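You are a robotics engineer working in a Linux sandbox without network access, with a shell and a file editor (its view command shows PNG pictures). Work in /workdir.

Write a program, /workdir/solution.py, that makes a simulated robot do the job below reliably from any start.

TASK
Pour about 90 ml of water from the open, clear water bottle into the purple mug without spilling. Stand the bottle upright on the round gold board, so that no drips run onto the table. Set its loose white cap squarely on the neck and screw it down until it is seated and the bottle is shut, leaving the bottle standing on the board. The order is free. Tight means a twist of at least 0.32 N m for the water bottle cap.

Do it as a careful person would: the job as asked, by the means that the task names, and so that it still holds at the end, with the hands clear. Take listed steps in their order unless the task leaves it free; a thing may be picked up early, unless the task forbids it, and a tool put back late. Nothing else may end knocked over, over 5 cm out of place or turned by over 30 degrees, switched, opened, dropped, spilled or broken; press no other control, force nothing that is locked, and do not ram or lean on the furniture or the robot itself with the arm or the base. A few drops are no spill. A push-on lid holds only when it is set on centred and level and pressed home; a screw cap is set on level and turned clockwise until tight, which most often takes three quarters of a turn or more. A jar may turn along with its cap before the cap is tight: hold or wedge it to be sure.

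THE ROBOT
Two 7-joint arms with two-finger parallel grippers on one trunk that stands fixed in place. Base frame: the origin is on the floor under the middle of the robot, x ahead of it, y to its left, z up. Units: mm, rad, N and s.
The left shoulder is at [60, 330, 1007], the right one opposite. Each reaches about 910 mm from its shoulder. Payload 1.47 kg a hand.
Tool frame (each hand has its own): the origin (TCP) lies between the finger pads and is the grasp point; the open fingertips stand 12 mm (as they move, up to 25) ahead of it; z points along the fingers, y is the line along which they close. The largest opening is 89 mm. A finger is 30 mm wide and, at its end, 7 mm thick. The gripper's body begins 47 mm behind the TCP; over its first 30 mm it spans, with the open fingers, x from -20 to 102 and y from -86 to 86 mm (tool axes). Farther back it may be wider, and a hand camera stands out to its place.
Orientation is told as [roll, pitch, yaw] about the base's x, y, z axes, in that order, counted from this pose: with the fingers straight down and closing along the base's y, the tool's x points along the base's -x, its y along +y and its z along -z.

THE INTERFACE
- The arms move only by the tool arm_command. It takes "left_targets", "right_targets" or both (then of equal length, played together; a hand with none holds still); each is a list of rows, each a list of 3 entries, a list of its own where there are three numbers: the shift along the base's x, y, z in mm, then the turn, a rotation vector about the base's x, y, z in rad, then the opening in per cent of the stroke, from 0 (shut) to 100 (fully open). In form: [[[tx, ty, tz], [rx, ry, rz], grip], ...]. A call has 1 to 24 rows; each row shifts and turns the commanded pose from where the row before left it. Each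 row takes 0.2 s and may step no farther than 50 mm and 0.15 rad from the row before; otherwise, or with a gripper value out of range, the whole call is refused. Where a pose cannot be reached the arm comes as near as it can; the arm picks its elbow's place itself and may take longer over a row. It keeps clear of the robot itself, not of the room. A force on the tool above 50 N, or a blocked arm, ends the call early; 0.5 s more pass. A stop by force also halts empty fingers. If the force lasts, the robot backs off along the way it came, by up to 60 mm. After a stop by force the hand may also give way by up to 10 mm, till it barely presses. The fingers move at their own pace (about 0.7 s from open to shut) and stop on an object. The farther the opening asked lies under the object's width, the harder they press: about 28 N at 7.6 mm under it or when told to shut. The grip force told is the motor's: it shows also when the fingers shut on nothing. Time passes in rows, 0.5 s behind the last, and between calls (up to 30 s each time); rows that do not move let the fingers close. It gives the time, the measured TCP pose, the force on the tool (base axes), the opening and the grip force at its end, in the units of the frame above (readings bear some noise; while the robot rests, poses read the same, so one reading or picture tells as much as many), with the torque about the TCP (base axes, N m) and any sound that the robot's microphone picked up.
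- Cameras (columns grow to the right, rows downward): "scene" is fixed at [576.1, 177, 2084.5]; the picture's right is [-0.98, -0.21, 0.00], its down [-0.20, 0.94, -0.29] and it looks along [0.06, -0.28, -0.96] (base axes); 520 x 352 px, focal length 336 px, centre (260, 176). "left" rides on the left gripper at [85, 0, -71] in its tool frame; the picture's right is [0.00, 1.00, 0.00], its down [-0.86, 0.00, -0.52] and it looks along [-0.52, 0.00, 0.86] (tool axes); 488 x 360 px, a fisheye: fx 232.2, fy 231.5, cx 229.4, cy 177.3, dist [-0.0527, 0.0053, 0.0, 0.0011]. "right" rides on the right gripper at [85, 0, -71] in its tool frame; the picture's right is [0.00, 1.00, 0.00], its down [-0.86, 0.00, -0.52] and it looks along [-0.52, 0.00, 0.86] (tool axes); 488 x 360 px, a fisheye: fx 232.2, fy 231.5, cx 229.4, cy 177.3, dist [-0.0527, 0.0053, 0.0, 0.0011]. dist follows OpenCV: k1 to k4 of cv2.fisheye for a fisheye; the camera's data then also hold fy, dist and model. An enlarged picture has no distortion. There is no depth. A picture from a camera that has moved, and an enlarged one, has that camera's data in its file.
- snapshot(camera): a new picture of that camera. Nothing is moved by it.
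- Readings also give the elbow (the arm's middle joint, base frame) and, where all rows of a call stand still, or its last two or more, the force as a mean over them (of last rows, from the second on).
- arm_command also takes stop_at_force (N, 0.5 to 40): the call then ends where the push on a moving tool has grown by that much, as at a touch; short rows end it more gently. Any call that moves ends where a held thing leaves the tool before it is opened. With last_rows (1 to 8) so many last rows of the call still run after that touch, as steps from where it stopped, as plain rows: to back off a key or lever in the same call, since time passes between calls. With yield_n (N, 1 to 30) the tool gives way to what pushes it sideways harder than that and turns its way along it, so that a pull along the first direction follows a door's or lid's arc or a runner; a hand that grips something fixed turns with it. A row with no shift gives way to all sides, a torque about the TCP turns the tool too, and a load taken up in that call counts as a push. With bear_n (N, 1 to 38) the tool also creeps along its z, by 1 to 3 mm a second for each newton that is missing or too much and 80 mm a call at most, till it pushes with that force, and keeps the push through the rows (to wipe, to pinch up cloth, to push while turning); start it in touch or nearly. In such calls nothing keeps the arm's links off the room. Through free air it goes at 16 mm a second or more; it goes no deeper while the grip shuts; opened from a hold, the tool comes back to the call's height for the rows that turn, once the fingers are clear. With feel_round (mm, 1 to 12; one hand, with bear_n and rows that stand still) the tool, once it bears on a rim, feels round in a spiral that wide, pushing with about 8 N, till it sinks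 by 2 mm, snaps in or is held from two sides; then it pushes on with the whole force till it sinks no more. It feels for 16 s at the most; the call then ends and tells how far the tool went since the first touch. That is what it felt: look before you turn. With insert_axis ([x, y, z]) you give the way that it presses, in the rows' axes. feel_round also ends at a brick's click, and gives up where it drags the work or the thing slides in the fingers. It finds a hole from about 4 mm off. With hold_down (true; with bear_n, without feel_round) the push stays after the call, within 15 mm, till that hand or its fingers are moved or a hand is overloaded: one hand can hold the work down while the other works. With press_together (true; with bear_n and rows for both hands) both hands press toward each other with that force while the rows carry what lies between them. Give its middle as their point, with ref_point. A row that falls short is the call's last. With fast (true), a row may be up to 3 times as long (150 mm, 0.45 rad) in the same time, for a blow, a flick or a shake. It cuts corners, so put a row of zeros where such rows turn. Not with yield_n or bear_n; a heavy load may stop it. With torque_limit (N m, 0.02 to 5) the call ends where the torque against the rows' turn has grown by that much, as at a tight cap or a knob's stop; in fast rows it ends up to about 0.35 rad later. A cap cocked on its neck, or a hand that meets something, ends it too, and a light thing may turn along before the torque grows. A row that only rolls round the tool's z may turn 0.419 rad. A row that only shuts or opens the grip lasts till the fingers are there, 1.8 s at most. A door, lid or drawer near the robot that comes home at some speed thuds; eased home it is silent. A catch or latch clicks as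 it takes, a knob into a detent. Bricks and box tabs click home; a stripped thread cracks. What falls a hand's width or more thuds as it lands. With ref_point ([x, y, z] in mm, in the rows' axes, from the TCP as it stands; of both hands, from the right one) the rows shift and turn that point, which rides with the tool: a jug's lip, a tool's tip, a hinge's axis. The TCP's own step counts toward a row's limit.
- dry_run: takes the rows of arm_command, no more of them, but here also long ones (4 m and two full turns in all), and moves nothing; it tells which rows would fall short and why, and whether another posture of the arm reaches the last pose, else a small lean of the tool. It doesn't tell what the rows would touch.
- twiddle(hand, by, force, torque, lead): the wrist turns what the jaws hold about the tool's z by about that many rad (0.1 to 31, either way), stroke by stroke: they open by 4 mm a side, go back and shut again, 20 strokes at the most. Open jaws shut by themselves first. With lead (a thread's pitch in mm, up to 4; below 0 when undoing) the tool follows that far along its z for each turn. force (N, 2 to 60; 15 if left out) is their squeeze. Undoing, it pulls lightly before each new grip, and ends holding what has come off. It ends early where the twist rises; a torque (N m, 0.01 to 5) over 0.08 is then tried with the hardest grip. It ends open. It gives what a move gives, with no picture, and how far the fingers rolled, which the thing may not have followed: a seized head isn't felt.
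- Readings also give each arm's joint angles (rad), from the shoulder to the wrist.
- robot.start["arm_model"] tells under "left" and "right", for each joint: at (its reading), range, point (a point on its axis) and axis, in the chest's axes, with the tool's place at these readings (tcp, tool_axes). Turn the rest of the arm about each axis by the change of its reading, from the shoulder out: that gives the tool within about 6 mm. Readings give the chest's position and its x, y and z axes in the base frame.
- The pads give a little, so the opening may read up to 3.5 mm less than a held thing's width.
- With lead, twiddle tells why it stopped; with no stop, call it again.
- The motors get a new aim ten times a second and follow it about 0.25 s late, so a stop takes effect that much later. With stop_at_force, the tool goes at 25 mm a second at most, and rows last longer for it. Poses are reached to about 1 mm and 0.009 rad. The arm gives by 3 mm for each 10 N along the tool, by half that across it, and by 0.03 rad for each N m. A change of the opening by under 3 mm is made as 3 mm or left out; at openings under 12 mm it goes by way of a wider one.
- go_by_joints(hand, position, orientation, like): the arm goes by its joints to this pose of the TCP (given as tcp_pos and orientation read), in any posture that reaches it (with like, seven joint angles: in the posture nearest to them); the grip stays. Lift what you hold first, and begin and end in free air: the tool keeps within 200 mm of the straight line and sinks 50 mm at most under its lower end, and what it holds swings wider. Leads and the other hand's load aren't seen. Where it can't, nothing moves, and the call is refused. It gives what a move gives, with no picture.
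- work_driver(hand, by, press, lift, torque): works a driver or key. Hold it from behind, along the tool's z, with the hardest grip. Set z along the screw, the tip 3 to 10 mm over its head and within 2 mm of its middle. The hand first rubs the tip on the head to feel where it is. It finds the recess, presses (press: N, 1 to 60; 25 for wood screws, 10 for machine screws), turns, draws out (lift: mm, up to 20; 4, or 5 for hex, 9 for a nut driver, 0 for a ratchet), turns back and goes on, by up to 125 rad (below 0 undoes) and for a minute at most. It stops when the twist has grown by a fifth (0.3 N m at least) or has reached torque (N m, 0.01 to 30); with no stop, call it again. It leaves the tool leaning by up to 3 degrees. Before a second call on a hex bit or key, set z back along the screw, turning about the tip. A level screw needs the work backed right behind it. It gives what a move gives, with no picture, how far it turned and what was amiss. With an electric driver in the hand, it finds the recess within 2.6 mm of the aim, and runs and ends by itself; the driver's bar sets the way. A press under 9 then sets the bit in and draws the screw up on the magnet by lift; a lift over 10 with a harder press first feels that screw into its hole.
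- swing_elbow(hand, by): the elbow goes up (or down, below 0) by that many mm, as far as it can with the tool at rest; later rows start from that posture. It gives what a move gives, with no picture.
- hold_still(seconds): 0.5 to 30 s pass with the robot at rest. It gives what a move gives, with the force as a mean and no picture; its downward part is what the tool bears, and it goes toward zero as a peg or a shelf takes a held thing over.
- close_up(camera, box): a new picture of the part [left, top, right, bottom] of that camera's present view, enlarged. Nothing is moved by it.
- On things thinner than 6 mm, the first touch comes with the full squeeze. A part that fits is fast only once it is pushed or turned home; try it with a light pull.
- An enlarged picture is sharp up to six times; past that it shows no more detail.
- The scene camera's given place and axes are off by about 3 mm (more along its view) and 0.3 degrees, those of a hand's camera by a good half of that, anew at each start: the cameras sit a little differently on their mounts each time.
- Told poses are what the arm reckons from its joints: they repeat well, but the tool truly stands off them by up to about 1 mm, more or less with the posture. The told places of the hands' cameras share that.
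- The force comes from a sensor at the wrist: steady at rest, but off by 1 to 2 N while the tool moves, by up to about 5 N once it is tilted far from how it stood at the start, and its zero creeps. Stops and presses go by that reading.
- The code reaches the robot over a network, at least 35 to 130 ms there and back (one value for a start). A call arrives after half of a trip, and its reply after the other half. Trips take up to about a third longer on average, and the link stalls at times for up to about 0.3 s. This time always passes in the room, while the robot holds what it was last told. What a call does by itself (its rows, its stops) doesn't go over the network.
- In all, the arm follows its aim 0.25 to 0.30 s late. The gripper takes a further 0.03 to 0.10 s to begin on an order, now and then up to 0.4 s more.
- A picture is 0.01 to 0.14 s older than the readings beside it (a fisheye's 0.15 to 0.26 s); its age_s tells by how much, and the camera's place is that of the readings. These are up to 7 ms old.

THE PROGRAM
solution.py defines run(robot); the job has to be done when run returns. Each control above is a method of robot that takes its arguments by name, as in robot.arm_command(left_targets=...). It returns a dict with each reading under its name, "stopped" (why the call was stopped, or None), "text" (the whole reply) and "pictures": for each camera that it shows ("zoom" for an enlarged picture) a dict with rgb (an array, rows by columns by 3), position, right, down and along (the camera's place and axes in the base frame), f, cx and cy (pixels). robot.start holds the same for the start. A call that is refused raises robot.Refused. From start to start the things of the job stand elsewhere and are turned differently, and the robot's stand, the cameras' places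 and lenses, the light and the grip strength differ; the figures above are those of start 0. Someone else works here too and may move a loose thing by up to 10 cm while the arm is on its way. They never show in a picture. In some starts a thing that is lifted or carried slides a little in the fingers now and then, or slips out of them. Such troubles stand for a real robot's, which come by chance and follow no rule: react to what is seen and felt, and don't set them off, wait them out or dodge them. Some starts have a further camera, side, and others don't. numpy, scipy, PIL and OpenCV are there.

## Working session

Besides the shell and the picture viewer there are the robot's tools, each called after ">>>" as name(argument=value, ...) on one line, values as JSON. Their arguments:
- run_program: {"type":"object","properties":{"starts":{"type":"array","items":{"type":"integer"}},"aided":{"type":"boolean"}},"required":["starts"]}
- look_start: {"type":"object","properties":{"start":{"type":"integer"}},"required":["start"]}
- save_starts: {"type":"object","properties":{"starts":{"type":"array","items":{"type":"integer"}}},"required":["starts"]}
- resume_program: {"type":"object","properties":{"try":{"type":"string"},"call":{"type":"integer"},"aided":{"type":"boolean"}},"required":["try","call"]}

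Start 0 reads:
t: 0.0
left_tcp_pos: [365.9, 139.2, 1222.4]
left_orientation: [0.0, 0.0, 0.0]
left_ft_force: [0.0, 0.0, 0.0]
left_torque: [0.0, 0.0, 0.0]
left_finger_gap: 88.7
left_gripper_force: 0.2
left_joint angles: [0.941, -0.278, -0.288, 1.564, -0.082, 1.843, -2.501]
left_elbow: [53.0, 364.1, 1302.9]
right_tcp_pos: [352.6, -170.6, 1222.5]
right_orientation: [0.0, 0.0, 0.0]
right_ft_force: [0.0, 0.0, 0.0]
right_torque: [0.0, 0.0, 0.0]
right_finger_gap: 88.7
right_gripper_force: 0.1
right_joint angles: [1.169, -0.405, -0.447, 1.634, -0.18, 1.871, -2.44]
right_elbow: [52.8, -405.1, 1294.8]
chest position: [-0.1, -0.1, 1006.9]
chest axes: [[1.0, 0.0, 0.0], [0.0, 1.0, 0.0], [0.0, 0.0, 1.0]]
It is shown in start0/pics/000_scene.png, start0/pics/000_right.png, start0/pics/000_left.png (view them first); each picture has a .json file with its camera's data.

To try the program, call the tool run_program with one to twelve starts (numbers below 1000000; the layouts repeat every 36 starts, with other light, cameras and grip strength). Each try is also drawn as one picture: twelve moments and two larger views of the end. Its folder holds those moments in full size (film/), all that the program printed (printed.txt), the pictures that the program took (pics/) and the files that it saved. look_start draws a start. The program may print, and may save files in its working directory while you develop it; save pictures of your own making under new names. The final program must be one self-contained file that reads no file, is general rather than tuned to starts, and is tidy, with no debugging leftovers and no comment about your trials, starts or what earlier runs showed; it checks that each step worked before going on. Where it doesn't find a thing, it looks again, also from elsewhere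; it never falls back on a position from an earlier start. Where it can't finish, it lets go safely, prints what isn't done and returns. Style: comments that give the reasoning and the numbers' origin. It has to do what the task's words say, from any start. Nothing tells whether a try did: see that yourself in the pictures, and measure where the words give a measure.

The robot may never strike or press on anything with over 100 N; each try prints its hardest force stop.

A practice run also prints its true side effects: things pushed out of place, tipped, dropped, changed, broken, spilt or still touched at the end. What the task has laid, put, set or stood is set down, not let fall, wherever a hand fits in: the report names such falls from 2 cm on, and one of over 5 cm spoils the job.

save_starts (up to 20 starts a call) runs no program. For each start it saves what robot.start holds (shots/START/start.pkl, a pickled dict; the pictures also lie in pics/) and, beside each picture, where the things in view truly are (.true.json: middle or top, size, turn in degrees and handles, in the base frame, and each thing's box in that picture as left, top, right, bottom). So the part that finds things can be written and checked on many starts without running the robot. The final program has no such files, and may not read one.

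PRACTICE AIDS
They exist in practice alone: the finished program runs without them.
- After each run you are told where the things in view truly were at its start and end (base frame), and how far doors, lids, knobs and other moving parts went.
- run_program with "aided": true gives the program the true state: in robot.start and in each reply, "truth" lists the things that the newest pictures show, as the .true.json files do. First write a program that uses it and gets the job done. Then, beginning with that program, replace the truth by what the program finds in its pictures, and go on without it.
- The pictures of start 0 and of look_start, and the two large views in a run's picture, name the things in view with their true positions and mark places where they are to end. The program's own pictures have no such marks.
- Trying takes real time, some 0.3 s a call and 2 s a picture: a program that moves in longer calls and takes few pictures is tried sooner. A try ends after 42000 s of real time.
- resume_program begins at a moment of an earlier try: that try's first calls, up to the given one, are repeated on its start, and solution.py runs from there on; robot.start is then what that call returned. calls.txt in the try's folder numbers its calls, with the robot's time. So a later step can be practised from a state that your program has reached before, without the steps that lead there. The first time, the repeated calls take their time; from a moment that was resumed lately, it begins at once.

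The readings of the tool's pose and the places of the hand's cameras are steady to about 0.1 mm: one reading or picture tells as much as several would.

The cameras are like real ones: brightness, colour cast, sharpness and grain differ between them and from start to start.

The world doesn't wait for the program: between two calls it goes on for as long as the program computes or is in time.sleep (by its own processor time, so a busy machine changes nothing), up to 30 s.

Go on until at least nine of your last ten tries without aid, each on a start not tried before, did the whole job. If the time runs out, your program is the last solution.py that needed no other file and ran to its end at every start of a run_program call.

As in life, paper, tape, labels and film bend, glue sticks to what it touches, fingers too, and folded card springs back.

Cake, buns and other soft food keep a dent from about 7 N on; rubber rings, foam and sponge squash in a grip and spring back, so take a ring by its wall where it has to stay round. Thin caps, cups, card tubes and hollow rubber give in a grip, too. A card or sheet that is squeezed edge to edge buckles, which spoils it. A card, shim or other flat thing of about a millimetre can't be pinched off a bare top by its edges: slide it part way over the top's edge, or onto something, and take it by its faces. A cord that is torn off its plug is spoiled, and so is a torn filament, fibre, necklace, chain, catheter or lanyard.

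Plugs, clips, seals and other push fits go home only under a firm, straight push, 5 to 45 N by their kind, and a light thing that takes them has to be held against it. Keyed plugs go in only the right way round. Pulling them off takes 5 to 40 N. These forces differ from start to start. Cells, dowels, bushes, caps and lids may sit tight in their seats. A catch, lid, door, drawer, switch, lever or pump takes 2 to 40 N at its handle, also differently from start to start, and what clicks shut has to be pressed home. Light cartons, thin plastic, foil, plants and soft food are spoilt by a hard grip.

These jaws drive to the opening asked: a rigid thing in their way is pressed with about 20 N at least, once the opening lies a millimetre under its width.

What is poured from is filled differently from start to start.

```bash
cd /workdir; ls -laR . | head -50; cat start0/pics/*.json; nproc; free -g; python3 -c "import cv2,scipy,numpy;print(cv2.__version__,scipy.__version__,numpy.__version__)"; pip list 2>/dev/null
```

```text
.:
total 16
drwxr-xr-x  4 agent agent 4096 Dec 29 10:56 .
drwxr-xr-x 22 root  root  4096 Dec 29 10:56 ..
drwxr-xr-x  2 agent agent 4096 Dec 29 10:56 pics
drwxr-xr-x  3 agent agent 4096 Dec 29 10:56 start0

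./pics:
total 8
drwxr-xr-x 2 agent agent 4096 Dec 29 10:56 .
drwxr-xr-x 4 agent agent 4096 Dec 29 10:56 ..

./start0:
total 12
drwxr-xr-x 3 agent agent 4096 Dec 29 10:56 .
drwxr-xr-x 4 agent agent 4096 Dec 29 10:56 ..
drwxr-xr-x 2 agent agent 4096 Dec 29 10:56 pics

./start0/pics:
total 832
drwxr-xr-x 2 agent agent   4096 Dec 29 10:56 .
drwxr-xr-x 3 agent agent   4096 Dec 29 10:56 ..
-rw-r--r-- 1 agent agent    257 Jan  1  1970 000_left.json
-rw-r--r-- 1 agent agent 271715 Jan  1  1970 000_left.png
-rw-r--r-- 1 agent agent    269 Jan  1  1970 000_right.json
-rw-r--r-- 1 agent agent 268860 Jan  1  1970 000_right.png
-rw-r--r-- 1 agent agent    197 Jan  1  1970 000_scene.json
-rw-r--r-- 1 agent agent 284593 Jan  1  1970 000_scene.png
{"position": [281.5, 138.7, 1292.8], "right": [0.0, 1.0, 0.0], "down": [0.8555, -0.0001, 0.5179], "along": [0.5179, 0.0, -0.8555], "f": 232.2, "cx": 229.4, "cy": 177.3, "fy": 231.5, "dist": [-0.0527, 0.0053, 0.0, 0.0011], "model": "fisheye", "age_s": 0.206}{"position": [267.5, -169.5, 1293.8], "right": [0.0004, 1.0, -0.0006], "down": [0.8555, -0.0001, 0.5179], "along": [0.5179, -0.0007, -0.8555], "f": 232.2, "cx": 229.4, "cy": 177.3, "fy": 231.5, "dist": [-0.0527, 0.0053, 0.0, 0.0011], "model": "fisheye", "age_s": 0.182}{"position": [576.1, 177.0, 2084.5], "right": [-0.9782, -0.2075, 0.0], "down": [-0.1986, 0.9363, -0.2896], "along": [0.0601, -0.2833, -0.9571], "f": 336.0, "cx": 260.0, "cy": 176.0, "age_s": 0.039}2
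               total        used        free      shared  buff/cache   available
Mem:               3           0           3           0           0           3
Swap:              0           0           0
4.12.0 1.16.1 2.3.5
```

View /workdir/start0/pics/000_scene.png

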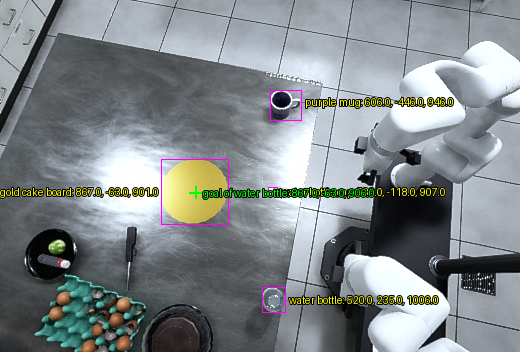

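View /workdir/start0/pics/000_right.png

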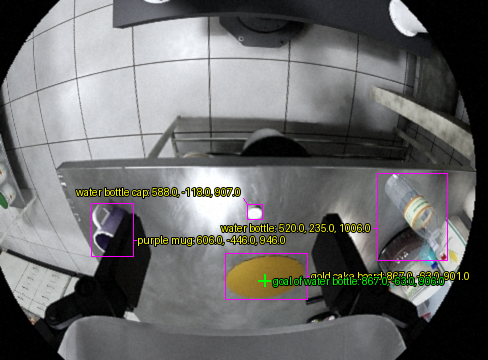

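View /workdir/start0/pics/000_left.png

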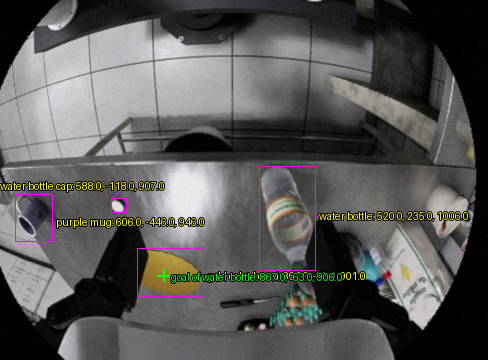

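>>> save_starts(starts=[0,1,2,3,4,5,6,7,8,9,10,11,12,13,14,15,16,17,18,19])

```text
shots/0: start.pkl, pics/000_scene.true.json, pics/000_right.true.json, pics/000_left.true.json
shots/1: start.pkl, pics/000_scene.true.json, pics/000_right.true.json, pics/000_left.true.json
shots/2: start.pkl, pics/000_scene.true.json, pics/000_right.true.json, pics/000_left.true.json, pics/000_side.true.json
shots/3: start.pkl, pics/000_scene.true.json, pics/000_right.true.json, pics/000_left.true.json
shots/4: start.pkl, pics/000_scene.true.json, pics/000_right.true.json, pics/000_left.true.json
shots/5: start.pkl, pics/000_scene.true.json, pics/000_right.true.json, pics/000_left.true.json
shots/6: start.pkl, pics/000_scene.true.json, pics/000_right.true.json, pics/000_left.true.json
shots/7: start.pkl, pics/000_scene.true.json, pics/000_right.true.json, pics/000_left.true.json, pics/000_side.true.json
shots/8: start.pkl, pics/000_scene.true.json, pics/000_right.true.json, pics/000_left.true.json
shots/9: start.pkl, pics/000_scene.true.json, pics/000_right.true.json, pics/000_left.true.json
shots/10: start.pkl, pics/000_scene.true.json, pics/000_right.true.json, pics/000_left.true.json, pics/000_side.true.json
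shots/11: start.pkl, pics/000_scene.true.json, pics/000_right.true.json, pics/000_left.true.json, pics/000_side.true.json
shots/12: start.pkl, pics/000_scene.true.json, pics/000_right.true.json, pics/000_left.true.json
shots/13: start.pkl, pics/000_scene.true.json, pics/000_right.true.json, pics/000_left.true.json, pics/000_side.true.json
shots/14: start.pkl, pics/000_scene.true.json, pics/000_right.true.json, pics/000_left.true.json, pics/000_side.true.json
shots/15: start.pkl, pics/000_scene.true.json, pics/000_right.true.json, pics/000_left.true.json
shots/16: start.pkl, pics/000_scene.true.json, pics/000_right.true.json, pics/000_left.true.json
shots/17: start.pkl, pics/000_scene.true.json, pics/000_right.true.json, pics/000_left.true.json, pics/000_side.true.json
shots/18: start.pkl, pics/000_scene.true.json, pics/000_right.true.json, pics/000_left.true.json
shots/19: start.pkl, pics/000_scene.true.json, pics/000_right.true.json, pics/000_left.true.json
```

```bash
cd /workdir; cat shots/0/pics/000_scene.true.json; echo; python3 -c "
import pickle
d=pickle.load(open('shots/0/start.pkl','rb'))
for k,v in d.items():
    if k=='pictures':
        for c,p in v.items(): print(c,{a:(b if a!='rgb' else b.shape) for a,b in p.items()})
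    else: print(k,v)
"; ls shots/2/pics; cat shots/2/pics/000_side.json
```

```text
{"time_s": 0.0, "things": [{"name": "water bottle", "centre": [520.0, 235.0, 1006.0], "size": [65.0, 63.0, 212.0], "yaw": -71.0, "tilt": 0, "foot_top_z": [900.0, 1111.0], "box": [262, 287, 285, 312]}, {"name": "purple mug", "centre": [606.0, -446.0, 946.0], "size": [115.0, 76.0, 91.0], "yaw": -161.0, "tilt": 0, "foot_top_z": [900.0, 991.0], "handles": [[559.0, -463.0, 952.0]], "box": [270, 90, 301, 120]}, {"name": "gold cake board", "centre": [867.0, -63.0, 901.0], "size": [240.0, 240.0, 3.0], "yaw": 20.0, "tilt": 0, "foot_top_z": [900.0, 903.0], "box": [161, 159, 228, 224]}, {"name": "water bottle cap", "centre": [588.0, -118.0, 907.0], "size": [32.0, 32.0, 14.0], "yaw": 0.0, "tilt": 0, "foot_top_z": [900.0, 914.0], "box": [268, 187, 277, 196]}]}
stopped None
text t: 0.0
left_tcp_pos: [365.9, 139.2, 1222.4]
left_orientation: [0.0, 0.0, 0.0]
left_ft_force: [0.0, 0.0, 0.0]
left_torque: [0.0, 0.0, 0.0]
left_finger_gap: 88.7
left_gripper_force: 0.2
left_joint angles: [0.941, -0.278, -0.288, 1.564, -0.082, 1.843, -2.501]
left_elbow: [53.0, 364.1, 1302.9]
right_tcp_pos: [352.6, -170.6, 1222.5]
right_orientation: [0.0, 0.0, 0.0]
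right_ft_force: [0.0, 0.0, 0.0]
right_torque: [0.0, 0.0, 0.0]
right_finger_gap: 88.7
right_gripper_force: 0.1
right_joint angles: [1.169, -0.405, -0.447, 1.634, -0.18, 1.871, -2.44]
right_elbow: [52.8, -405.1, 1294.8]
chest position: [-0.1, -0.1, 1006.9]
chest axes: [[1.0, 0.0, 0.0], [0.0, 1.0, 0.0], [0.0, 0.0, 1.0]]
t 0.0
left_tcp_pos [365.9, 139.2, 1222.4]
left_orientation [0.0, 0.0, 0.0]
left_ft_force [0.0, 0.0, 0.0]
left_torque [0.0, 0.0, 0.0]
left_finger_gap 88.7
left_gripper_force 0.2
left_joint angles [0.941, -0.278, -0.288, 1.564, -0.082, 1.843, -2.501]
left_elbow [53.0, 364.1, 1302.9]
right_tcp_pos [352.6, -170.6, 1222.5]
right_orientation [0.0, 0.0, 0.0]
right_ft_force [0.0, 0.0, 0.0]
right_torque [0.0, 0.0, 0.0]
right_finger_gap 88.7
right_gripper_force 0.1
right_joint angles [1.169, -0.405, -0.447, 1.634, -0.18, 1.871, -2.44]
right_elbow [52.8, -405.1, 1294.8]
chest position [-0.1, -0.1, 1006.9]
chest axes [[1.0, 0.0, 0.0], [0.0, 1.0, 0.0], [0.0, 0.0, 1.0]]
scene {'position': array([ 576.1,  177. , 2084.5]), 'right': array([-0.9782, -0.2075,  0.    ]), 'down': array([-0.1986,  0.9363, -0.2896]), 'along': array([ 0.0601, -0.2833, -0.9571]), 'f': 336.0, 'cx': 260.0, 'cy': 176.0, 'age_s': 0.039, 'rgb': (352, 520, 3)}
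right {'position': array([ 267.5, -169.5, 1293.8]), 'right': array([ 4.e-04,  1.e+00, -6.e-04]), 'down': array([ 8.555e-01, -1.000e-04,  5.179e-01]), 'along': array([ 5.179e-01, -7.000e-04, -8.555e-01]), 'f': 232.2, 'cx': 229.4, 'cy': 177.3, 'fy': 231.5, 'dist': array([-0.0527,  0.0053,  0.    ,  0.0011]), 'model': 'fisheye', 'age_s': 0.182, 'rgb': (360, 488, 3)}
left {'position': array([ 281.5,  138.7, 1292.8]), 'right': array([0., 1., 0.]), 'down': array([ 8.555e-01, -1.000e-04,  5.179e-01]), 'along': array([ 0.5179,  0.    , -0.8555]), 'f': 232.2, 'cx': 229.4, 'cy': 177.3, 'fy': 231.5, 'dist': array([-0.0527,  0.0053,  0.    ,  0.0011]), 'model': 'fisheye', 'age_s': 0.206, 'rgb': (360, 488, 3)}
arm_model {'left': {'at': [0.94091, -0.27698, -0.28868, 1.56347, -0.08151, 1.84342, -2.50088], 'range': [[-3.05433, 3.05433], [-2.02458, 2.05949], [-3.05433, 3.05433], [-0.05236, 3.15905], [-3.05433, 3.05433], [-1.65806, 3.10669], [-3.05433, 3.05433]], 'point': [[60.0, 330.0, 0.0], [60.0, 330.0, 0.0], [12.8, 394.8, 281.8], [53.4, 364.4, 295.6], [304.9, 184.7, 462.2], [304.9, 184.7, 462.2], [365.8, 139.3, 365.2]], 'axis': [[0.0, 0.0, -1.0], [0.8081, 0.589, 0.0], [0.1611, -0.221, -0.9619], [0.6134, 0.786, -0.0779], [-0.772, 0.5758, -0.2693], [0.5977, 0.8017, 0.0006], [-0.0003, -0.0005, 1.0]], 'slides': [False, False, False, False, False, False, False], 'tcp': [365.9, 139.4, 215.4], 'tool_axes': [[-1.0, 0.0, -0.0003], [0.0, 1.0, 0.0005], [0.0003, 0.0005, -1.0]]}, 'right': {'at': [1.16972, -0.40561, -0.44733, 1.63433, -0.17977, 1.87187, -2.44084], 'range': [[-3.05433, 3.05433], [-2.02458, 2.05949], [-3.05433, 3.05433], [-0.05236, 3.15905], [-3.05433, 3.05433], [-1.65806, 3.10669], [-3.05433, 3.05433]], 'point': [[60.0, -330.0, 0.0], [60.0, -330.0, 0.0], [14.9, -436.5, 269.2], [52.7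, -405.3, 287.9], [294.4, -219.6, 462.4], [294.4, -219.6, 462.4], [352.5, -170.6, 365.4]], 'axis': [[0.0, 0.0, 1.0], [-0.9206, 0.3904, 0.0], [-0.1541, -0.3633, 0.9188], [-0.6749, 0.7179, 0.1707], [0.73, 0.6157, 0.2968], [-0.6447, 0.7644, -0.0001], [0.0003, 0.0001, -1.0]], 'slides': [False, False, False, False, False, False, False], 'tcp': [352.6, -170.6, 215.6], 'tool_axes': [[-1.0, 0.0001, -0.0003], [0.0001, 1.0, 0.0001], [0.0003, 0.0001, -1.0]]}}
000_left.json
000_left.png
000_left.true.json
000_right.json
000_right.png
000_right.true.json
000_scene.json
000_scene.png
000_scene.true.json
000_side.json
000_side.png
000_side.true.json
{"position": [1281.9, 89.2, 1865.4], "right": [-0.2369, 0.9715, 0.0], "down": [0.7593, 0.1851, -0.6238], "along": [-0.6061, -0.1478, -0.7816], "f": 579.6, "cx": 402.9, "cy": 289.7, "fy": 582.5, "dist": [-0.0503, 0.0091, 0.0005, -0.0023, 0], "model": "radial", "age_s": 0.082}
```

```bash
cd /workdir; mkdir -p dev; cat > dev/tab.py <<'E'
import json,glob,pickle,sys,os
for s in sorted(int(x) for x in os.listdir('shots')):
    th={}
    for f in glob.glob(f'shots/{s}/pics/*.true.json'):
        for t in json.load(open(f))['things']: th[t['name']]=t
    d=pickle.load(open(f'shots/{s}/start.pkl','rb'))
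    print(s, list(d['pictures']), d['left_tcp_pos'], d['right_tcp_pos'], d['chest position'], d['pictures']['scene']['position'],d['pictures']['scene']['f'],d['pictures']['scene']['rgb'].shape)
    for n in sorted(th):
        t=th[n]; print('    ',n,t['centre'],t['size'],t['yaw'],t['foot_top_z'],t.get('handles',''))
E
python3 dev/tab.py
cat > dev/mont.py <<'E'
import cv2,numpy as np,sys
def mont(ims,cols,w=None):
    H=max(i.shape[0] for i in ims);W=max(i.shape[1] for i in ims)
    rows=(len(ims)+cols-1)//cols
    o=np.zeros((H*rows,W*cols,3),np.uint8)
    for k,i in enumerate(ims):
        o[k//cols*H:k//cols*H+i.shape[0],k%cols*W:k%cols*W+i.shape[1]]=i
    return o
if __name__=='__main__':
    out=sys.argv[1];cols=int(sys.argv[2])
    ims=[]
    for f in sys.argv[3:]:
        i=cv2.imread(f); cv2.putText(i,f[-32:],(3,14),0,0.45,(0,255,0),1); ims.append(i)
    cv2.imwrite(out,mont(ims,cols))
E
python3 dev/mont.py dev/m1.png 3 $(for i in 0 1 2 3 4 5 6 7 8; do echo shots/$i/pics/000_scene.png; done)
python3 dev/mont.py dev/m2.png 3 $(for i in 9 10 11 12 13 14 15 16 17 18 19; do echo shots/$i/pics/000_scene.png; done)
```

```text
0 ['scene', 'right', 'left'] [365.9, 139.2, 1222.4] [352.6, -170.6, 1222.5] [-0.1, -0.1, 1006.9] [ 576.1  177.  2084.5] 336.0 (352, 520, 3)
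     gold cake board [867.0, -63.0, 901.0] [240.0, 240.0, 3.0] 20.0 [900.0, 903.0] 
     purple mug [606.0, -446.0, 946.0] [115.0, 76.0, 91.0] -161.0 [900.0, 991.0] [[559.0, -463.0, 952.0]]
     water bottle [520.0, 235.0, 1006.0] [65.0, 63.0, 212.0] -71.0 [900.0, 1111.0] 
     water bottle cap [588.0, -118.0, 907.0] [32.0, 32.0, 14.0] 0.0 [900.0, 914.0] 
1 ['scene', 'right', 'left'] [296.2, 121.8, 1287.4] [298.7, -115.8, 1287.6] [-0.0, 0.1, 1007.0] [ 504.3   69.1 2051.5] 408.7 (352, 520, 3)
     gold cake board [794.0, 57.0, 901.0] [240.0, 240.0, 3.0] 174.0 [900.0, 903.0] 
     purple mug [799.0, -344.0, 946.0] [115.0, 76.0, 91.0] -171.0 [900.0, 991.0] [[749.0, -352.0, 952.0]]
     water bottle [531.0, 107.0, 1006.0] [65.0, 63.0, 212.0] 34.0 [900.0, 1111.0] 
2 ['scene', 'right', 'left', 'side'] [358.2, 157.6, 1222.3] [303.9, -101.0, 1248.9] [-0.0, 0.1, 1007.0] [ 697.6  517.5 1900.4] 361.9 (352, 520, 3)
     gold cake board [859.0, -53.0, 901.0] [240.0, 240.0, 3.0] -7.0 [900.0, 903.0] 
     purple mug [633.0, -466.0, 946.0] [115.0, 76.0, 91.0] 18.0 [900.0, 991.0] [[681.0, -451.0, 952.0]]
     water bottle [539.0, 257.0, 1006.0] [65.0, 63.0, 212.0] -109.0 [900.0, 1111.0] 
     water bottle cap [588.0, -118.0, 907.0] [32.0, 32.0, 14.0] 0.0 [900.0, 914.0] 
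3 ['scene', 'right', 'left'] [329.3, 211.7, 1222.2] [381.9, -86.8, 1222.6] [-0.1, -0.1, 1007.0] [ 662.2  217.5 1994.7] 313.1 (352, 520, 3)
     gold cake board [778.0, 79.0, 901.0] [240.0, 240.0, 3.0] 175.0 [900.0, 903.0] 
     purple mug [675.0, -356.0, 946.0] [115.0, 76.0, 91.0] -61.0 [900.0, 991.0] [[699.0, -401.0, 952.0]]
     water bottle [705.0, 263.0, 1006.0] [65.0, 63.0, 212.0] 88.0 [900.0, 1111.0] 
     water bottle cap [588.0, -68.0, 907.0] [32.0, 32.0, 14.0] 0.0 [900.0, 914.0] 
4 ['scene', 'right', 'left'] [357.2, 160.8, 1222.6] [277.4, -160.2, 1298.8] [0.1, -0.0, 1007.0] [ 640.8  -15.1 2071. ] 322.0 (352, 520, 3)
     gold cake board [853.0, -17.0, 901.0] [240.0, 240.0, 3.0] 84.0 [900.0, 903.0] 
     purple mug [638.0, -408.0, 946.0] [115.0, 76.0, 91.0] -154.0 [900.0, 991.0] [[593.0, -431.0, 952.0]]
     water bottle [634.0, 84.0, 1006.0] [65.0, 63.0, 212.0] -26.0 [900.0, 1111.0] 
5 ['scene', 'right', 'left'] [342.6, 189.3, 1259.0] [298.2, -117.4, 1298.1] [-0.1, 0.1, 1007.1] [ 913.5  219.9 2043.3] 306.9 (352, 520, 3)
     gold cake board [897.0, -124.0, 901.0] [240.0, 240.0, 3.0] -39.0 [900.0, 903.0] 
     purple mug [333.0, -92.0, 946.0] [115.0, 76.0, 91.0] 156.0 [900.0, 991.0] [[287.0, -72.0, 952.0]]
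     water bottle [914.0, 168.0, 1006.0] [65.0, 63.0, 212.0] 122.0 [900.0, 1111.0] 
     water bottle cap [544.0, 137.0, 907.0] [32.0, 32.0, 14.0] -45.0 [900.0, 914.0] 
6 ['scene', 'right', 'left'] [295.8, 123.6, 1312.4] [348.1, -179.5, 1222.7] [0.0, 0.0, 1006.9] [ 672.1  228.6 1988.9] 281.4 (352, 520, 3)
     gold cake board [862.0, -56.0, 901.0] [240.0, 240.0, 3.0] 90.0 [900.0, 903.0] 
     purple mug [856.0, -502.0, 946.0] [115.0, 76.0, 91.0] 21.0 [900.0, 991.0] [[903.0, -484.0, 952.0]]
     water bottle [712.0, 257.0, 1006.0] [65.0, 63.0, 212.0] 50.0 [900.0, 1111.0] 
     water bottle cap [638.0, -118.0, 907.0] [32.0, 32.0, 14.0] 0.0 [900.0, 914.0] 
7 ['scene', 'right', 'left', 'side'] [353.2, 169.3, 1267.0] [360.7, -151.9, 1248.8] [-0.1, -0.1, 1007.0] [ 891.5  656.5 1590.8] 370.2 (352, 520, 3)
     gold cake board [814.0, 26.0, 901.0] [240.0, 240.0, 3.0] 178.0 [900.0, 903.0] 
     purple mug [739.0, -191.0, 946.0] [115.0, 76.0, 91.0] 63.0 [900.0, 991.0] [[762.0, -147.0, 952.0]]
     water bottle [597.0, 143.0, 1006.0] [65.0, 63.0, 212.0] -10.0 [900.0, 1111.0] 
     water bottle cap [638.0, -68.0, 907.0] [32.0, 32.0, 14.0] 0.0 [900.0, 914.0] 
8 ['scene', 'right', 'left'] [353.1, 169.8, 1268.8] [288.3, -139.8, 1309.9] [-0.2, -0.1, 1007.0] [ 589.8  157.1 2050.4] 349.9 (352, 520, 3)
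     gold cake board [954.0, -196.0, 901.0] [240.0, 240.0, 3.0] -162.0 [900.0, 903.0] 
     purple mug [553.0, -398.0, 946.0] [115.0, 76.0, 91.0] -5.0 [900.0, 991.0] [[603.0, -402.0, 952.0]]
     water bottle [665.0, 185.0, 1006.0] [65.0, 63.0, 212.0] 3.0 [900.0, 1111.0] 
9 ['scene', 'right', 'left'] [310.8, 76.6, 1286.7] [326.6, -216.2, 1281.3] [-0.0, 0.2, 1007.0] [ 523.1   41.  2047. ] 401.0 (352, 520, 3)
     gold cake board [911.0, -122.0, 901.0] [240.0, 240.0, 3.0] -161.0 [900.0, 903.0] 
     purple mug [715.0, -512.0, 946.0] [115.0, 76.0, 91.0] -69.0 [900.0, 991.0] [[732.0, -560.0, 952.0]]
     water bottle [559.0, 18.0, 1006.0] [65.0, 63.0, 212.0] -20.0 [900.0, 1111.0] 
10 ['scene', 'right', 'left', 'side'] [296.6, 121.0, 1305.1] [354.6, -166.2, 1221.8] [-0.0, 0.1, 1007.1] [1140.4 -506.5 1895.2] 412.2 (352, 520, 3)
     gold cake board [854.0, -59.0, 901.0] [240.0, 240.0, 3.0] -108.0 [900.0, 903.0] 
     purple mug [564.0, -497.0, 946.0] [115.0, 76.0, 91.0] -153.0 [900.0, 991.0] [[519.0, -520.0, 952.0]]
     water bottle [580.0, 161.0, 1006.0] [65.0, 63.0, 212.0] -133.0 [900.0, 1111.0] 
     water bottle cap [588.0, -118.0, 907.0] [32.0, 32.0, 14.0] 0.0 [900.0, 914.0] 
11 ['scene', 'right', 'left', 'side'] [360.7, 152.1, 1222.0] [302.0, -105.7, 1296.2] [0.1, 0.1, 1006.8] [ 583.7  226.2 1975.2] 295.7 (352, 520, 3)
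     gold cake board [758.0, -27.0, 901.0] [240.0, 240.0, 3.0] -83.0 [900.0, 903.0] 
     purple mug [876.0, -365.0, 946.0] [115.0, 76.0, 91.0] -113.0 [900.0, 991.0] [[856.0, -411.0, 952.0]]
     water bottle [628.0, 270.0, 1006.0] [65.0, 63.0, 212.0] 90.0 [900.0, 1111.0] 
     water bottle cap [588.0, -68.0, 907.0] [32.0, 32.0, 14.0] 0.0 [900.0, 914.0] 
12 ['scene', 'right', 'left'] [343.3, 188.9, 1245.8] [308.3, -84.9, 1247.7] [-0.0, -0.1, 1007.0] [ 474.4  251.3 2010.2] 273.6 (352, 520, 3)
     gold cake board [724.0, 62.0, 901.0] [240.0, 240.0, 3.0] 87.0 [900.0, 903.0] 
     purple mug [865.0, -465.0, 946.0] [115.0, 76.0, 91.0] -91.0 [900.0, 991.0] [[864.0, -515.0, 952.0]]
     water bottle [525.0, 244.0, 1006.0] [65.0, 63.0, 212.0] 48.0 [900.0, 1111.0] 
     water bottle cap [588.0, -118.0, 907.0] [32.0, 32.0, 14.0] 0.0 [900.0, 914.0] 
13 ['scene', 'right', 'left', 'side'] [279.0, 157.7, 1291.1] [301.8, -109.4, 1281.8] [-0.1, 0.0, 1007.0] [ 826.7  968.  1934.1] 483.6 (352, 520, 3)
     gold cake board [677.0, 49.0, 901.0] [240.0, 240.0, 3.0] 148.0 [900.0, 903.0] 
     purple mug [842.0, -376.0, 946.0] [115.0, 76.0, 91.0] -24.0 [900.0, 991.0] [[888.0, -396.0, 952.0]]
     water bottle [535.0, 346.0, 1006.0] [65.0, 63.0, 212.0] -109.0 [900.0, 1111.0] 
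     water bottle cap [538.0, -168.0, 907.0] [32.0, 32.0, 14.0] 0.0 [900.0, 914.0] 
14 ['scene', 'right', 'left', 'side'] [341.2, 615.6, 1222.6] [353.1, -169.1, 1247.3] [-0.1, -0.3, 1006.8] [1162.2 -641.8 1631.1] 483.6 (352, 520, 3)
     gold cake board [771.0, -26.0, 901.0] [240.0, 240.0, 3.0] -174.0 [900.0, 903.0] 
     purple mug [591.0, -360.0, 946.0] [115.0, 76.0, 91.0] -157.0 [900.0, 991.0] [[545.0, -380.0, 952.0]]
     red spatula [602.0, 846.0, 971.0] [40.0, 8.0, 200.0] 0.0 [903.0, 1038.0] 
     sanitiser spray [245.0, 1000.0, 1055.0] [111.0, 58.0, 270.0] -180.0 [920.0, 1190.0] Traceback (most recent call last):
  File "/workdir/dev/tab.py", line 9, in <module>
    t=th[n]; print('    ',n,t['centre'],t['size'],t['yaw'],t['foot_top_z'],t.get('handles',''))
                                        ~^^^^^^^^
KeyError: 'size'
```

View /workdir/dev/m1.png

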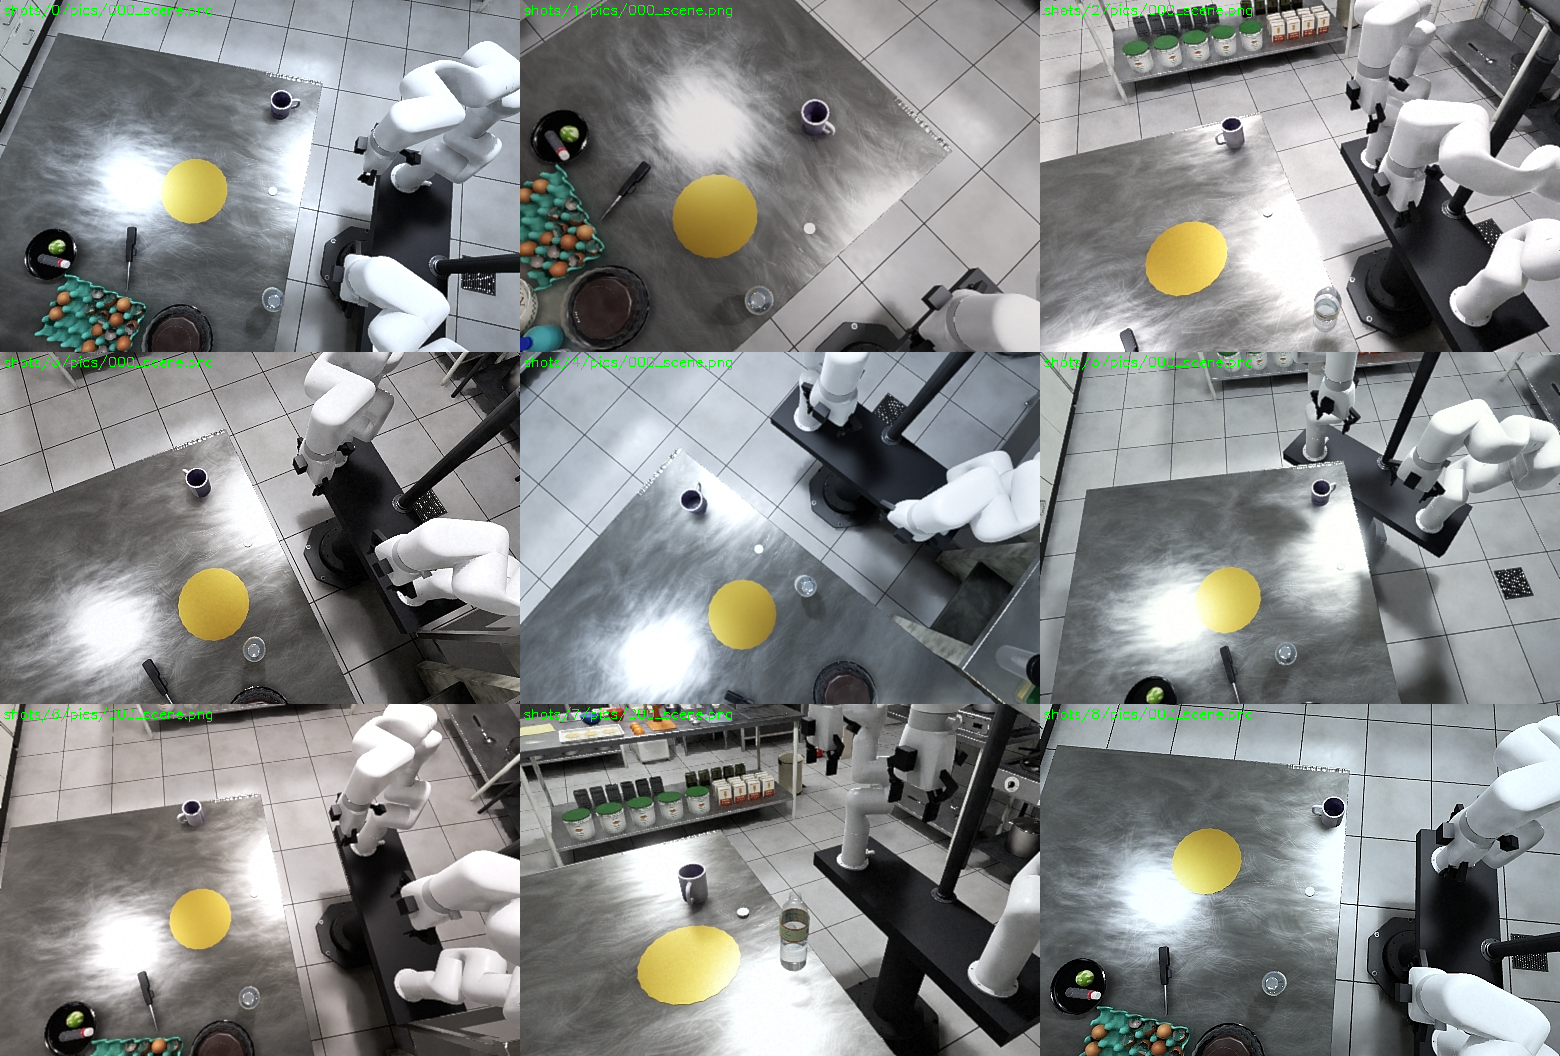

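View /workdir/dev/m2.png

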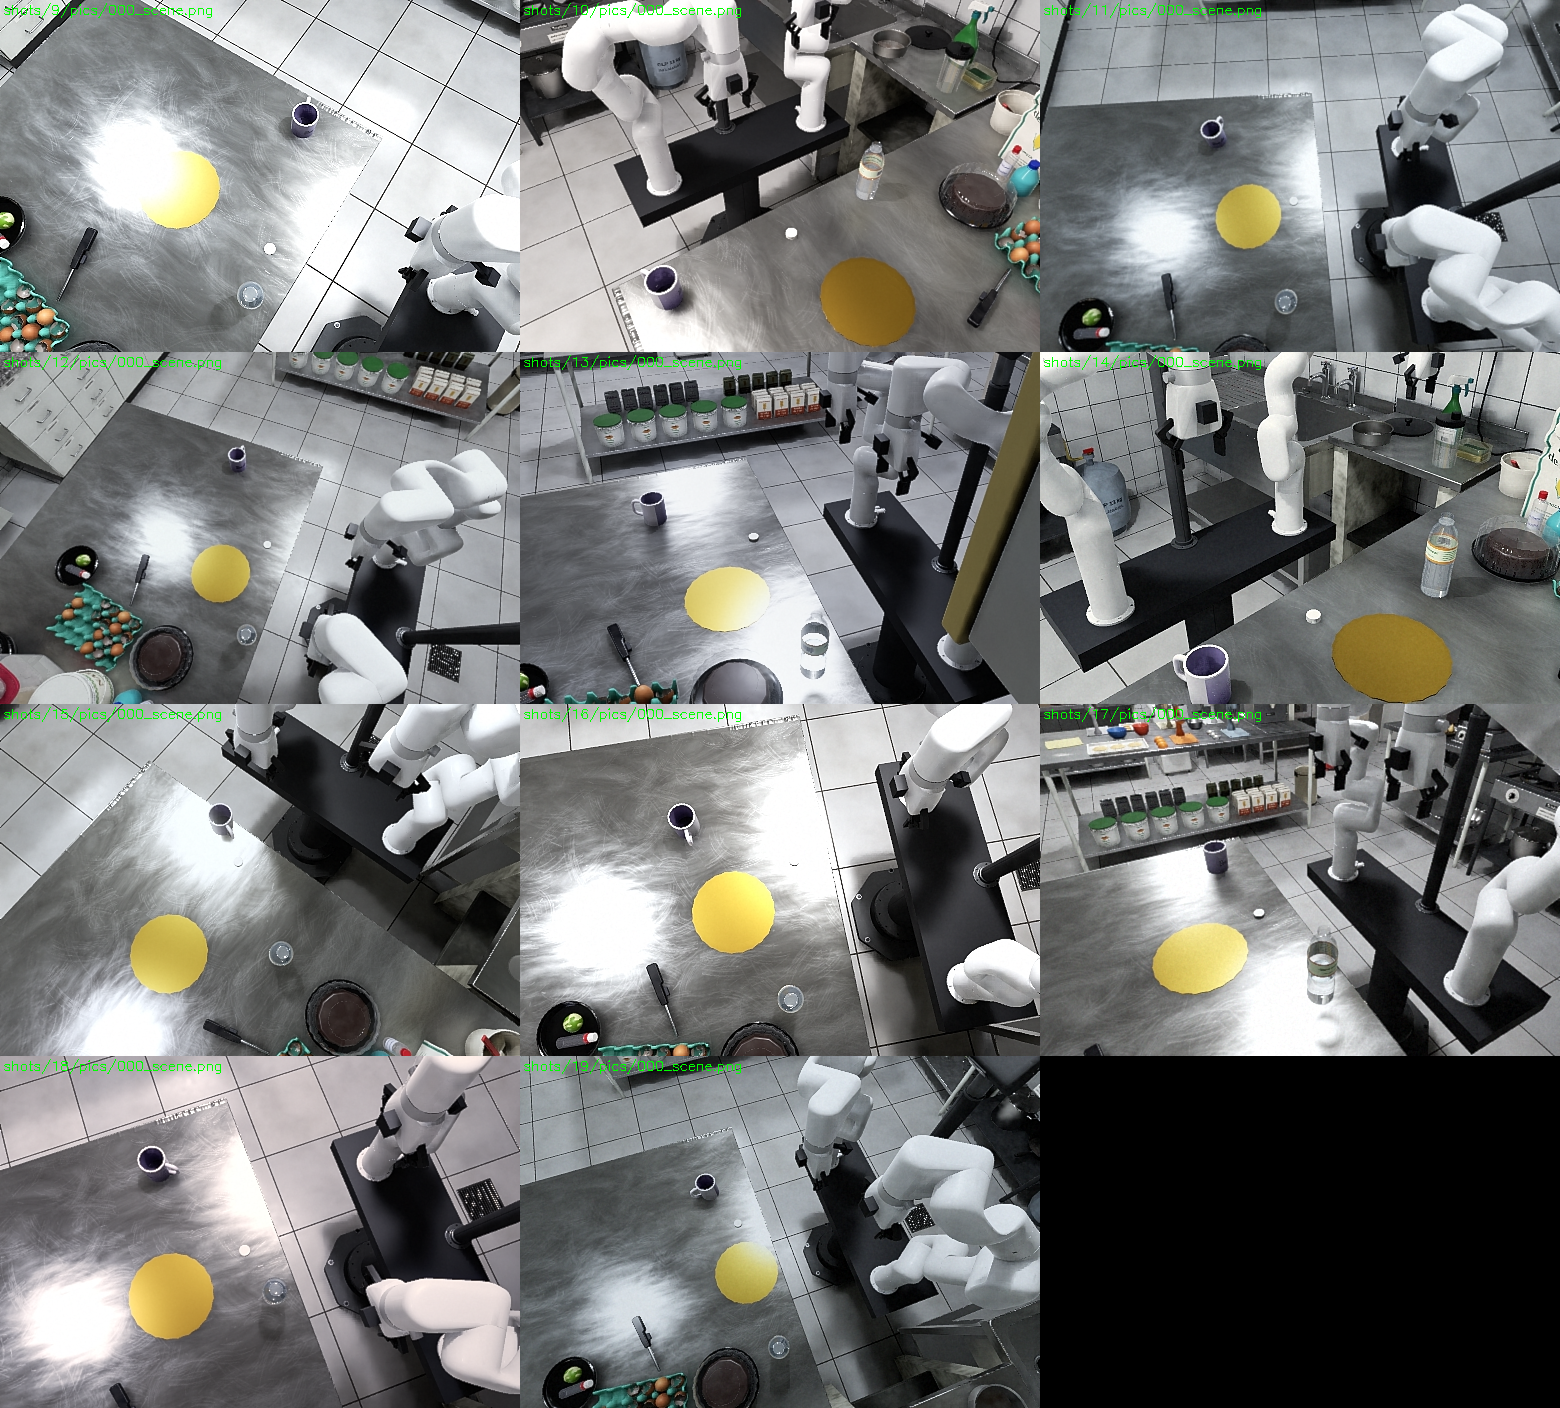

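>>> save_starts(starts=[20,21,22,23,24,25,26,27,28,29,30,31,32,33,34,35,36,37,38,39])

```text
shots/20: start.pkl, pics/000_scene.true.json, pics/000_right.true.json, pics/000_left.true.json
shots/21: start.pkl, pics/000_scene.true.json, pics/000_right.true.json, pics/000_left.true.json
shots/22: start.pkl, pics/000_scene.true.json, pics/000_right.true.json, pics/000_left.true.json
shots/23: start.pkl, pics/000_scene.true.json, pics/000_right.true.json, pics/000_left.true.json
shots/24: start.pkl, pics/000_scene.true.json, pics/000_right.true.json, pics/000_left.true.json, pics/000_side.true.json
shots/25: start.pkl, pics/000_scene.true.json, pics/000_right.true.json, pics/000_left.true.json
shots/26: start.pkl, pics/000_scene.true.json, pics/000_right.true.json, pics/000_left.true.json
shots/27: start.pkl, pics/000_scene.true.json, pics/000_right.true.json, pics/000_left.true.json
shots/28: start.pkl, pics/000_scene.true.json, pics/000_right.true.json, pics/000_left.true.json
shots/29: start.pkl, pics/000_scene.true.json, pics/000_right.true.json, pics/000_left.true.json
shots/30: start.pkl, pics/000_scene.true.json, pics/000_right.true.json, pics/000_left.true.json, pics/000_side.true.json
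shots/31: start.pkl, pics/000_scene.true.json, pics/000_right.true.json, pics/000_left.true.json
shots/32: start.pkl, pics/000_scene.true.json, pics/000_right.true.json, pics/000_left.true.json
shots/33: start.pkl, pics/000_scene.true.json, pics/000_right.true.json, pics/000_left.true.json, pics/000_side.true.json
shots/34: start.pkl, pics/000_scene.true.json, pics/000_right.true.json, pics/000_left.true.json
shots/35: start.pkl, pics/000_scene.true.json, pics/000_right.true.json, pics/000_left.true.json, pics/000_side.true.json
shots/36: start.pkl, pics/000_scene.true.json, pics/000_right.true.json, pics/000_left.true.json
shots/37: start.pkl, pics/000_scene.true.json, pics/000_right.true.json, pics/000_left.true.json
shots/38: start.pkl, pics/000_scene.true.json, pics/000_right.true.json, pics/000_left.true.json
shots/39: start.pkl, pics/000_scene.true.json, pics/000_right.true.json, pics/000_left.true.json
```

```bash
cd /workdir; cat > dev/tab.py <<'E'
import json,glob,pickle,sys,os
for s in sorted(int(x) for x in os.listdir('shots')):
    th={}
    for f in glob.glob(f'shots/{s}/pics/*.true.json'):
        for t in json.load(open(f))['things']: th[t['name']]=t
    d=pickle.load(open(f'shots/{s}/start.pkl','rb'))
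    g=lambda n:(str([int(v) for v in th[n]['centre'][:2]])+f"{int(th[n]['yaw'])}" if n in th else '-').ljust(16)
    print(str(s).ljust(3), 'S' if 'side' in d['pictures'] else ' ','bot',g('water bottle'),'mug',g('purple mug'),'brd',g('gold cake board'),'cap',g('water bottle cap'),[int(v) for v in d['left_tcp_pos']],[int(v) for v in d['right_tcp_pos']], set(str(th[n]['size'])+str(th[n]['foot_top_z'][0]) for n in ('water bottle',) if n in th), d['left_orientation'] if any(abs(v)>.02 for v in d['left_orientation']+d['right_orientation']) else '')
E
python3 dev/tab.py; python3 dev/mont.py dev/m1.png 4 $(for i in $(seq 20 35); do echo shots/$i/pics/000_scene.png; done)
```

```text
0     bot [520, 235]-71    mug [606, -446]-161  brd [867, -63]20     cap [588, -118]0     [365, 139, 1222] [352, -170, 1222] {'[65.0, 63.0, 212.0]900.0'} 
1     bot [531, 107]34     mug [799, -344]-171  brd [794, 57]174     cap -                [296, 121, 1287] [298, -115, 1287] {'[65.0, 63.0, 212.0]900.0'} 
2   S bot [539, 257]-109   mug [633, -466]18    brd [859, -53]-7     cap [588, -118]0     [358, 157, 1222] [303, -101, 1248] {'[65.0, 63.0, 212.0]900.0'} 
3     bot [705, 263]88     mug [675, -356]-61   brd [778, 79]175     cap [588, -68]0      [329, 211, 1222] [381, -86, 1222] {'[65.0, 63.0, 212.0]900.0'} 
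4     bot [634, 84]-26     mug [638, -408]-154  brd [853, -17]84     cap -                [357, 160, 1222] [277, -160, 1298] {'[65.0, 63.0, 212.0]900.0'} 
5     bot [914, 168]122    mug [333, -92]156    brd [897, -124]-39   cap [544, 137]-45    [342, 189, 1259] [298, -117, 1298] {'[65.0, 63.0, 212.0]900.0'} 
6     bot [712, 257]50     mug [856, -502]21    brd [862, -56]90     cap [638, -118]0     [295, 123, 1312] [348, -179, 1222] {'[65.0, 63.0, 212.0]900.0'} 
7   S bot [597, 143]-10    mug [739, -191]63    brd [814, 26]178     cap [638, -68]0      [353, 169, 1267] [360, -151, 1248] {'[65.0, 63.0, 212.0]900.0'} 
8     bot [665, 185]3      mug [553, -398]-5    brd [954, -196]-162  cap -                [353, 169, 1268] [288, -139, 1309] {'[65.0, 63.0, 212.0]900.0'} 
9     bot [559, 18]-20     mug [715, -512]-69   brd [911, -122]-161  cap -                [310, 76, 1286] [326, -216, 1281] {'[65.0, 63.0, 212.0]900.0'} 
10  S bot [580, 161]-133   mug [564, -497]-153  brd [854, -59]-108   cap [588, -118]0     [296, 121, 1305] [354, -166, 1221] {'[65.0, 63.0, 212.0]900.0'} 
11  S bot [628, 270]90     mug [876, -365]-113  brd [758, -27]-83    cap [588, -68]0      [360, 152, 1222] [302, -105, 1296] {'[65.0, 63.0, 212.0]900.0'} 
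12    bot [525, 244]48     mug [865, -465]-91   brd [724, 62]87      cap [588, -118]0     [343, 188, 1245] [308, -84, 1247] {'[65.0, 63.0, 212.0]900.0'} 
13  S bot [535, 346]-109   mug [842, -376]-24   brd [677, 49]148     cap [538, -168]0     [279, 157, 1291] [301, -109, 1281] {'[65.0, 63.0, 212.0]900.0'} 
14  S bot [715, 209]-34    mug [591, -360]-157  brd [771, -26]-174   cap [588, -68]0      [341, 615, 1222] [353, -169, 1247] {'[65.0, 63.0, 212.0]900.0'} 
15    bot [699, 218]58     mug [473, -173]71    brd [901, -58]-78    cap [538, -68]0      [272, 168, 1309] [372, -119, 1222] {'[65.0, 63.0, 212.0]900.0'} 
16    bot [623, 266]84     mug [837, -263]97    brd [741, 1]-72      cap [538, -118]0     [324, 630, 1222] [300, -109, 1256] {'[65.0, 63.0, 212.0]900.0'} 
17  S bot [516, 255]-169   mug [570, -384]-103  brd [730, 7]-6       cap [538, -68]0      [271, 169, 1297] [309, -82, 1272] {'[65.0, 63.0, 212.0]900.0'} 
18    bot [552, -23]133    mug [736, -479]144   brd [827, -118]-158  cap -                [380, 91, 1222] [245, -205, 1319] {'[65.0, 63.0, 212.0]900.0'} 
19    bot [581, 421]117    mug [678, -242]11    brd [613, 132]127    cap [588, -68]0      [248, 202, 1302] [320, -14, 1222] {'[65.0, 63.0, 212.0]900.0'} 
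20    bot [726, 109]67     mug [738, -379]-110  brd [823, -111]-106  cap -                [294, 126, 1293] [337, -198, 1249] {'[65.0, 63.0, 212.0]900.0'} 
21    bot [569, 246]-16    mug [533, -474]-168  brd [930, -143]167   cap -                [295, 122, 1285] [294, -126, 1297] {'[65.0, 63.0, 212.0]900.0'} 
22    bot [549, 83]89      mug [694, -469]109   brd [789, -195]-4    cap [588, -118]0     [382, 84, 1222] [322, -222, 1255] {'[65.0, 63.0, 212.0]900.0'} 
23    bot [823, 276]139    mug [803, -243]-96   brd [843, 72]-8      cap [638, -68]0      [342, 190, 1222] [384, -75, 1222] {'[65.0, 63.0, 212.0]900.0'} 
24  S bot [577, 349]12     mug [680, -263]30    brd [755, 67]-76     cap [588, -118]0     [296, 653, 1223] [316, -55, 1258] {'[65.0, 63.0, 212.0]900.0'} 
25    bot [808, 214]-155   mug [555, -284]131   brd [821, -76]156    cap [588, -118]0     [340, 193, 1278] [370, -126, 1243] {'[65.0, 63.0, 212.0]900.0'} 
26    bot [657, 187]-171   mug [735, -453]159   brd [869, 45]103     cap -                [273, 531, 1262] [347, -181, 1253] {'[65.0, 63.0, 212.0]900.0'} 
27    bot [631, 206]-60    mug [607, -412]125   brd [927, -77]88     cap [638, -68]0      [272, 532, 1270] [373, -118, 1222] {'[65.0, 63.0, 212.0]900.0'} 
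28    bot [526, 236]-89    mug [594, -357]-82   brd [925, -156]178   cap -                [300, 110, 1276] [302, -105, 1302] {'[65.0, 63.0, 212.0]900.0'} 
29    bot [875, 210]45     mug [816, -434]163   brd [876, -108]124   cap [638, -118]0     [345, 184, 1253] [357, -159, 1222] {'[65.0, 63.0, 212.0]900.0'} 
30  S bot [686, 112]99     mug [678, -336]-175  brd [854, -125]-81   cap -                [288, 514, 1264] [275, -161, 1323] {'[65.0, 63.0, 212.0]900.0'} 
31    bot [614, 55]2       mug [528, -254]-171  brd [803, 13]-179    cap -                [303, 101, 1277] [293, -128, 1292] {'[65.0, 63.0, 212.0]900.0'} 
32    bot [707, 108]-155   mug [818, -364]151   brd [844, -150]2     cap -                [290, 511, 1249] [350, -175, 1267] {'[65.0, 63.0, 212.0]900.0'} 
33  S bot [547, 233]-124   mug [682, -382]-24   brd [857, -112]-105  cap [588, -168]0     [366, 135, 1223] [363, -147, 1222] {'[65.0, 63.0, 212.0]900.0'} 
34    bot [519, 287]-162   mug [683, -374]102   brd [878, -62]-18    cap [538, -118]0     [274, 165, 1322] [357, -159, 1222] {'[65.0, 63.0, 212.0]900.0'} 
35  S bot [613, 259]-52    mug [696, -367]133   brd [802, -72]-172   cap [638, -168]0     [347, 179, 1268] [370, -125, 1222] {'[65.0, 63.0, 212.0]900.0'} 
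36    bot [520, 235]-71    mug [606, -446]-161  brd [867, -63]20     cap -                [366, 139, 1222] [289, -137, 1286] {'[65.0, 63.0, 212.0]900.0'} 
37    bot [531, 107]34     mug [799, -344]-171  brd [794, 57]174     cap [588, -118]0     [287, 140, 1273] [366, -137, 1243] {'[65.0, 63.0, 212.0]900.0'} 
38    bot [539, 257]-109   mug [633, -466]18    brd [859, -53]-7     cap -                [349, 176, 1222] [308, -84, 1262] {'[65.0, 63.0, 212.0]900.0'} 
39    bot [705, 263]88     mug [675, -356]-61   brd [778, 79]175     cap [588, -68]0      [251, 552, 1304] [313, -65, 1243] {'[65.0, 63.0, 212.0]900.0'} 
```

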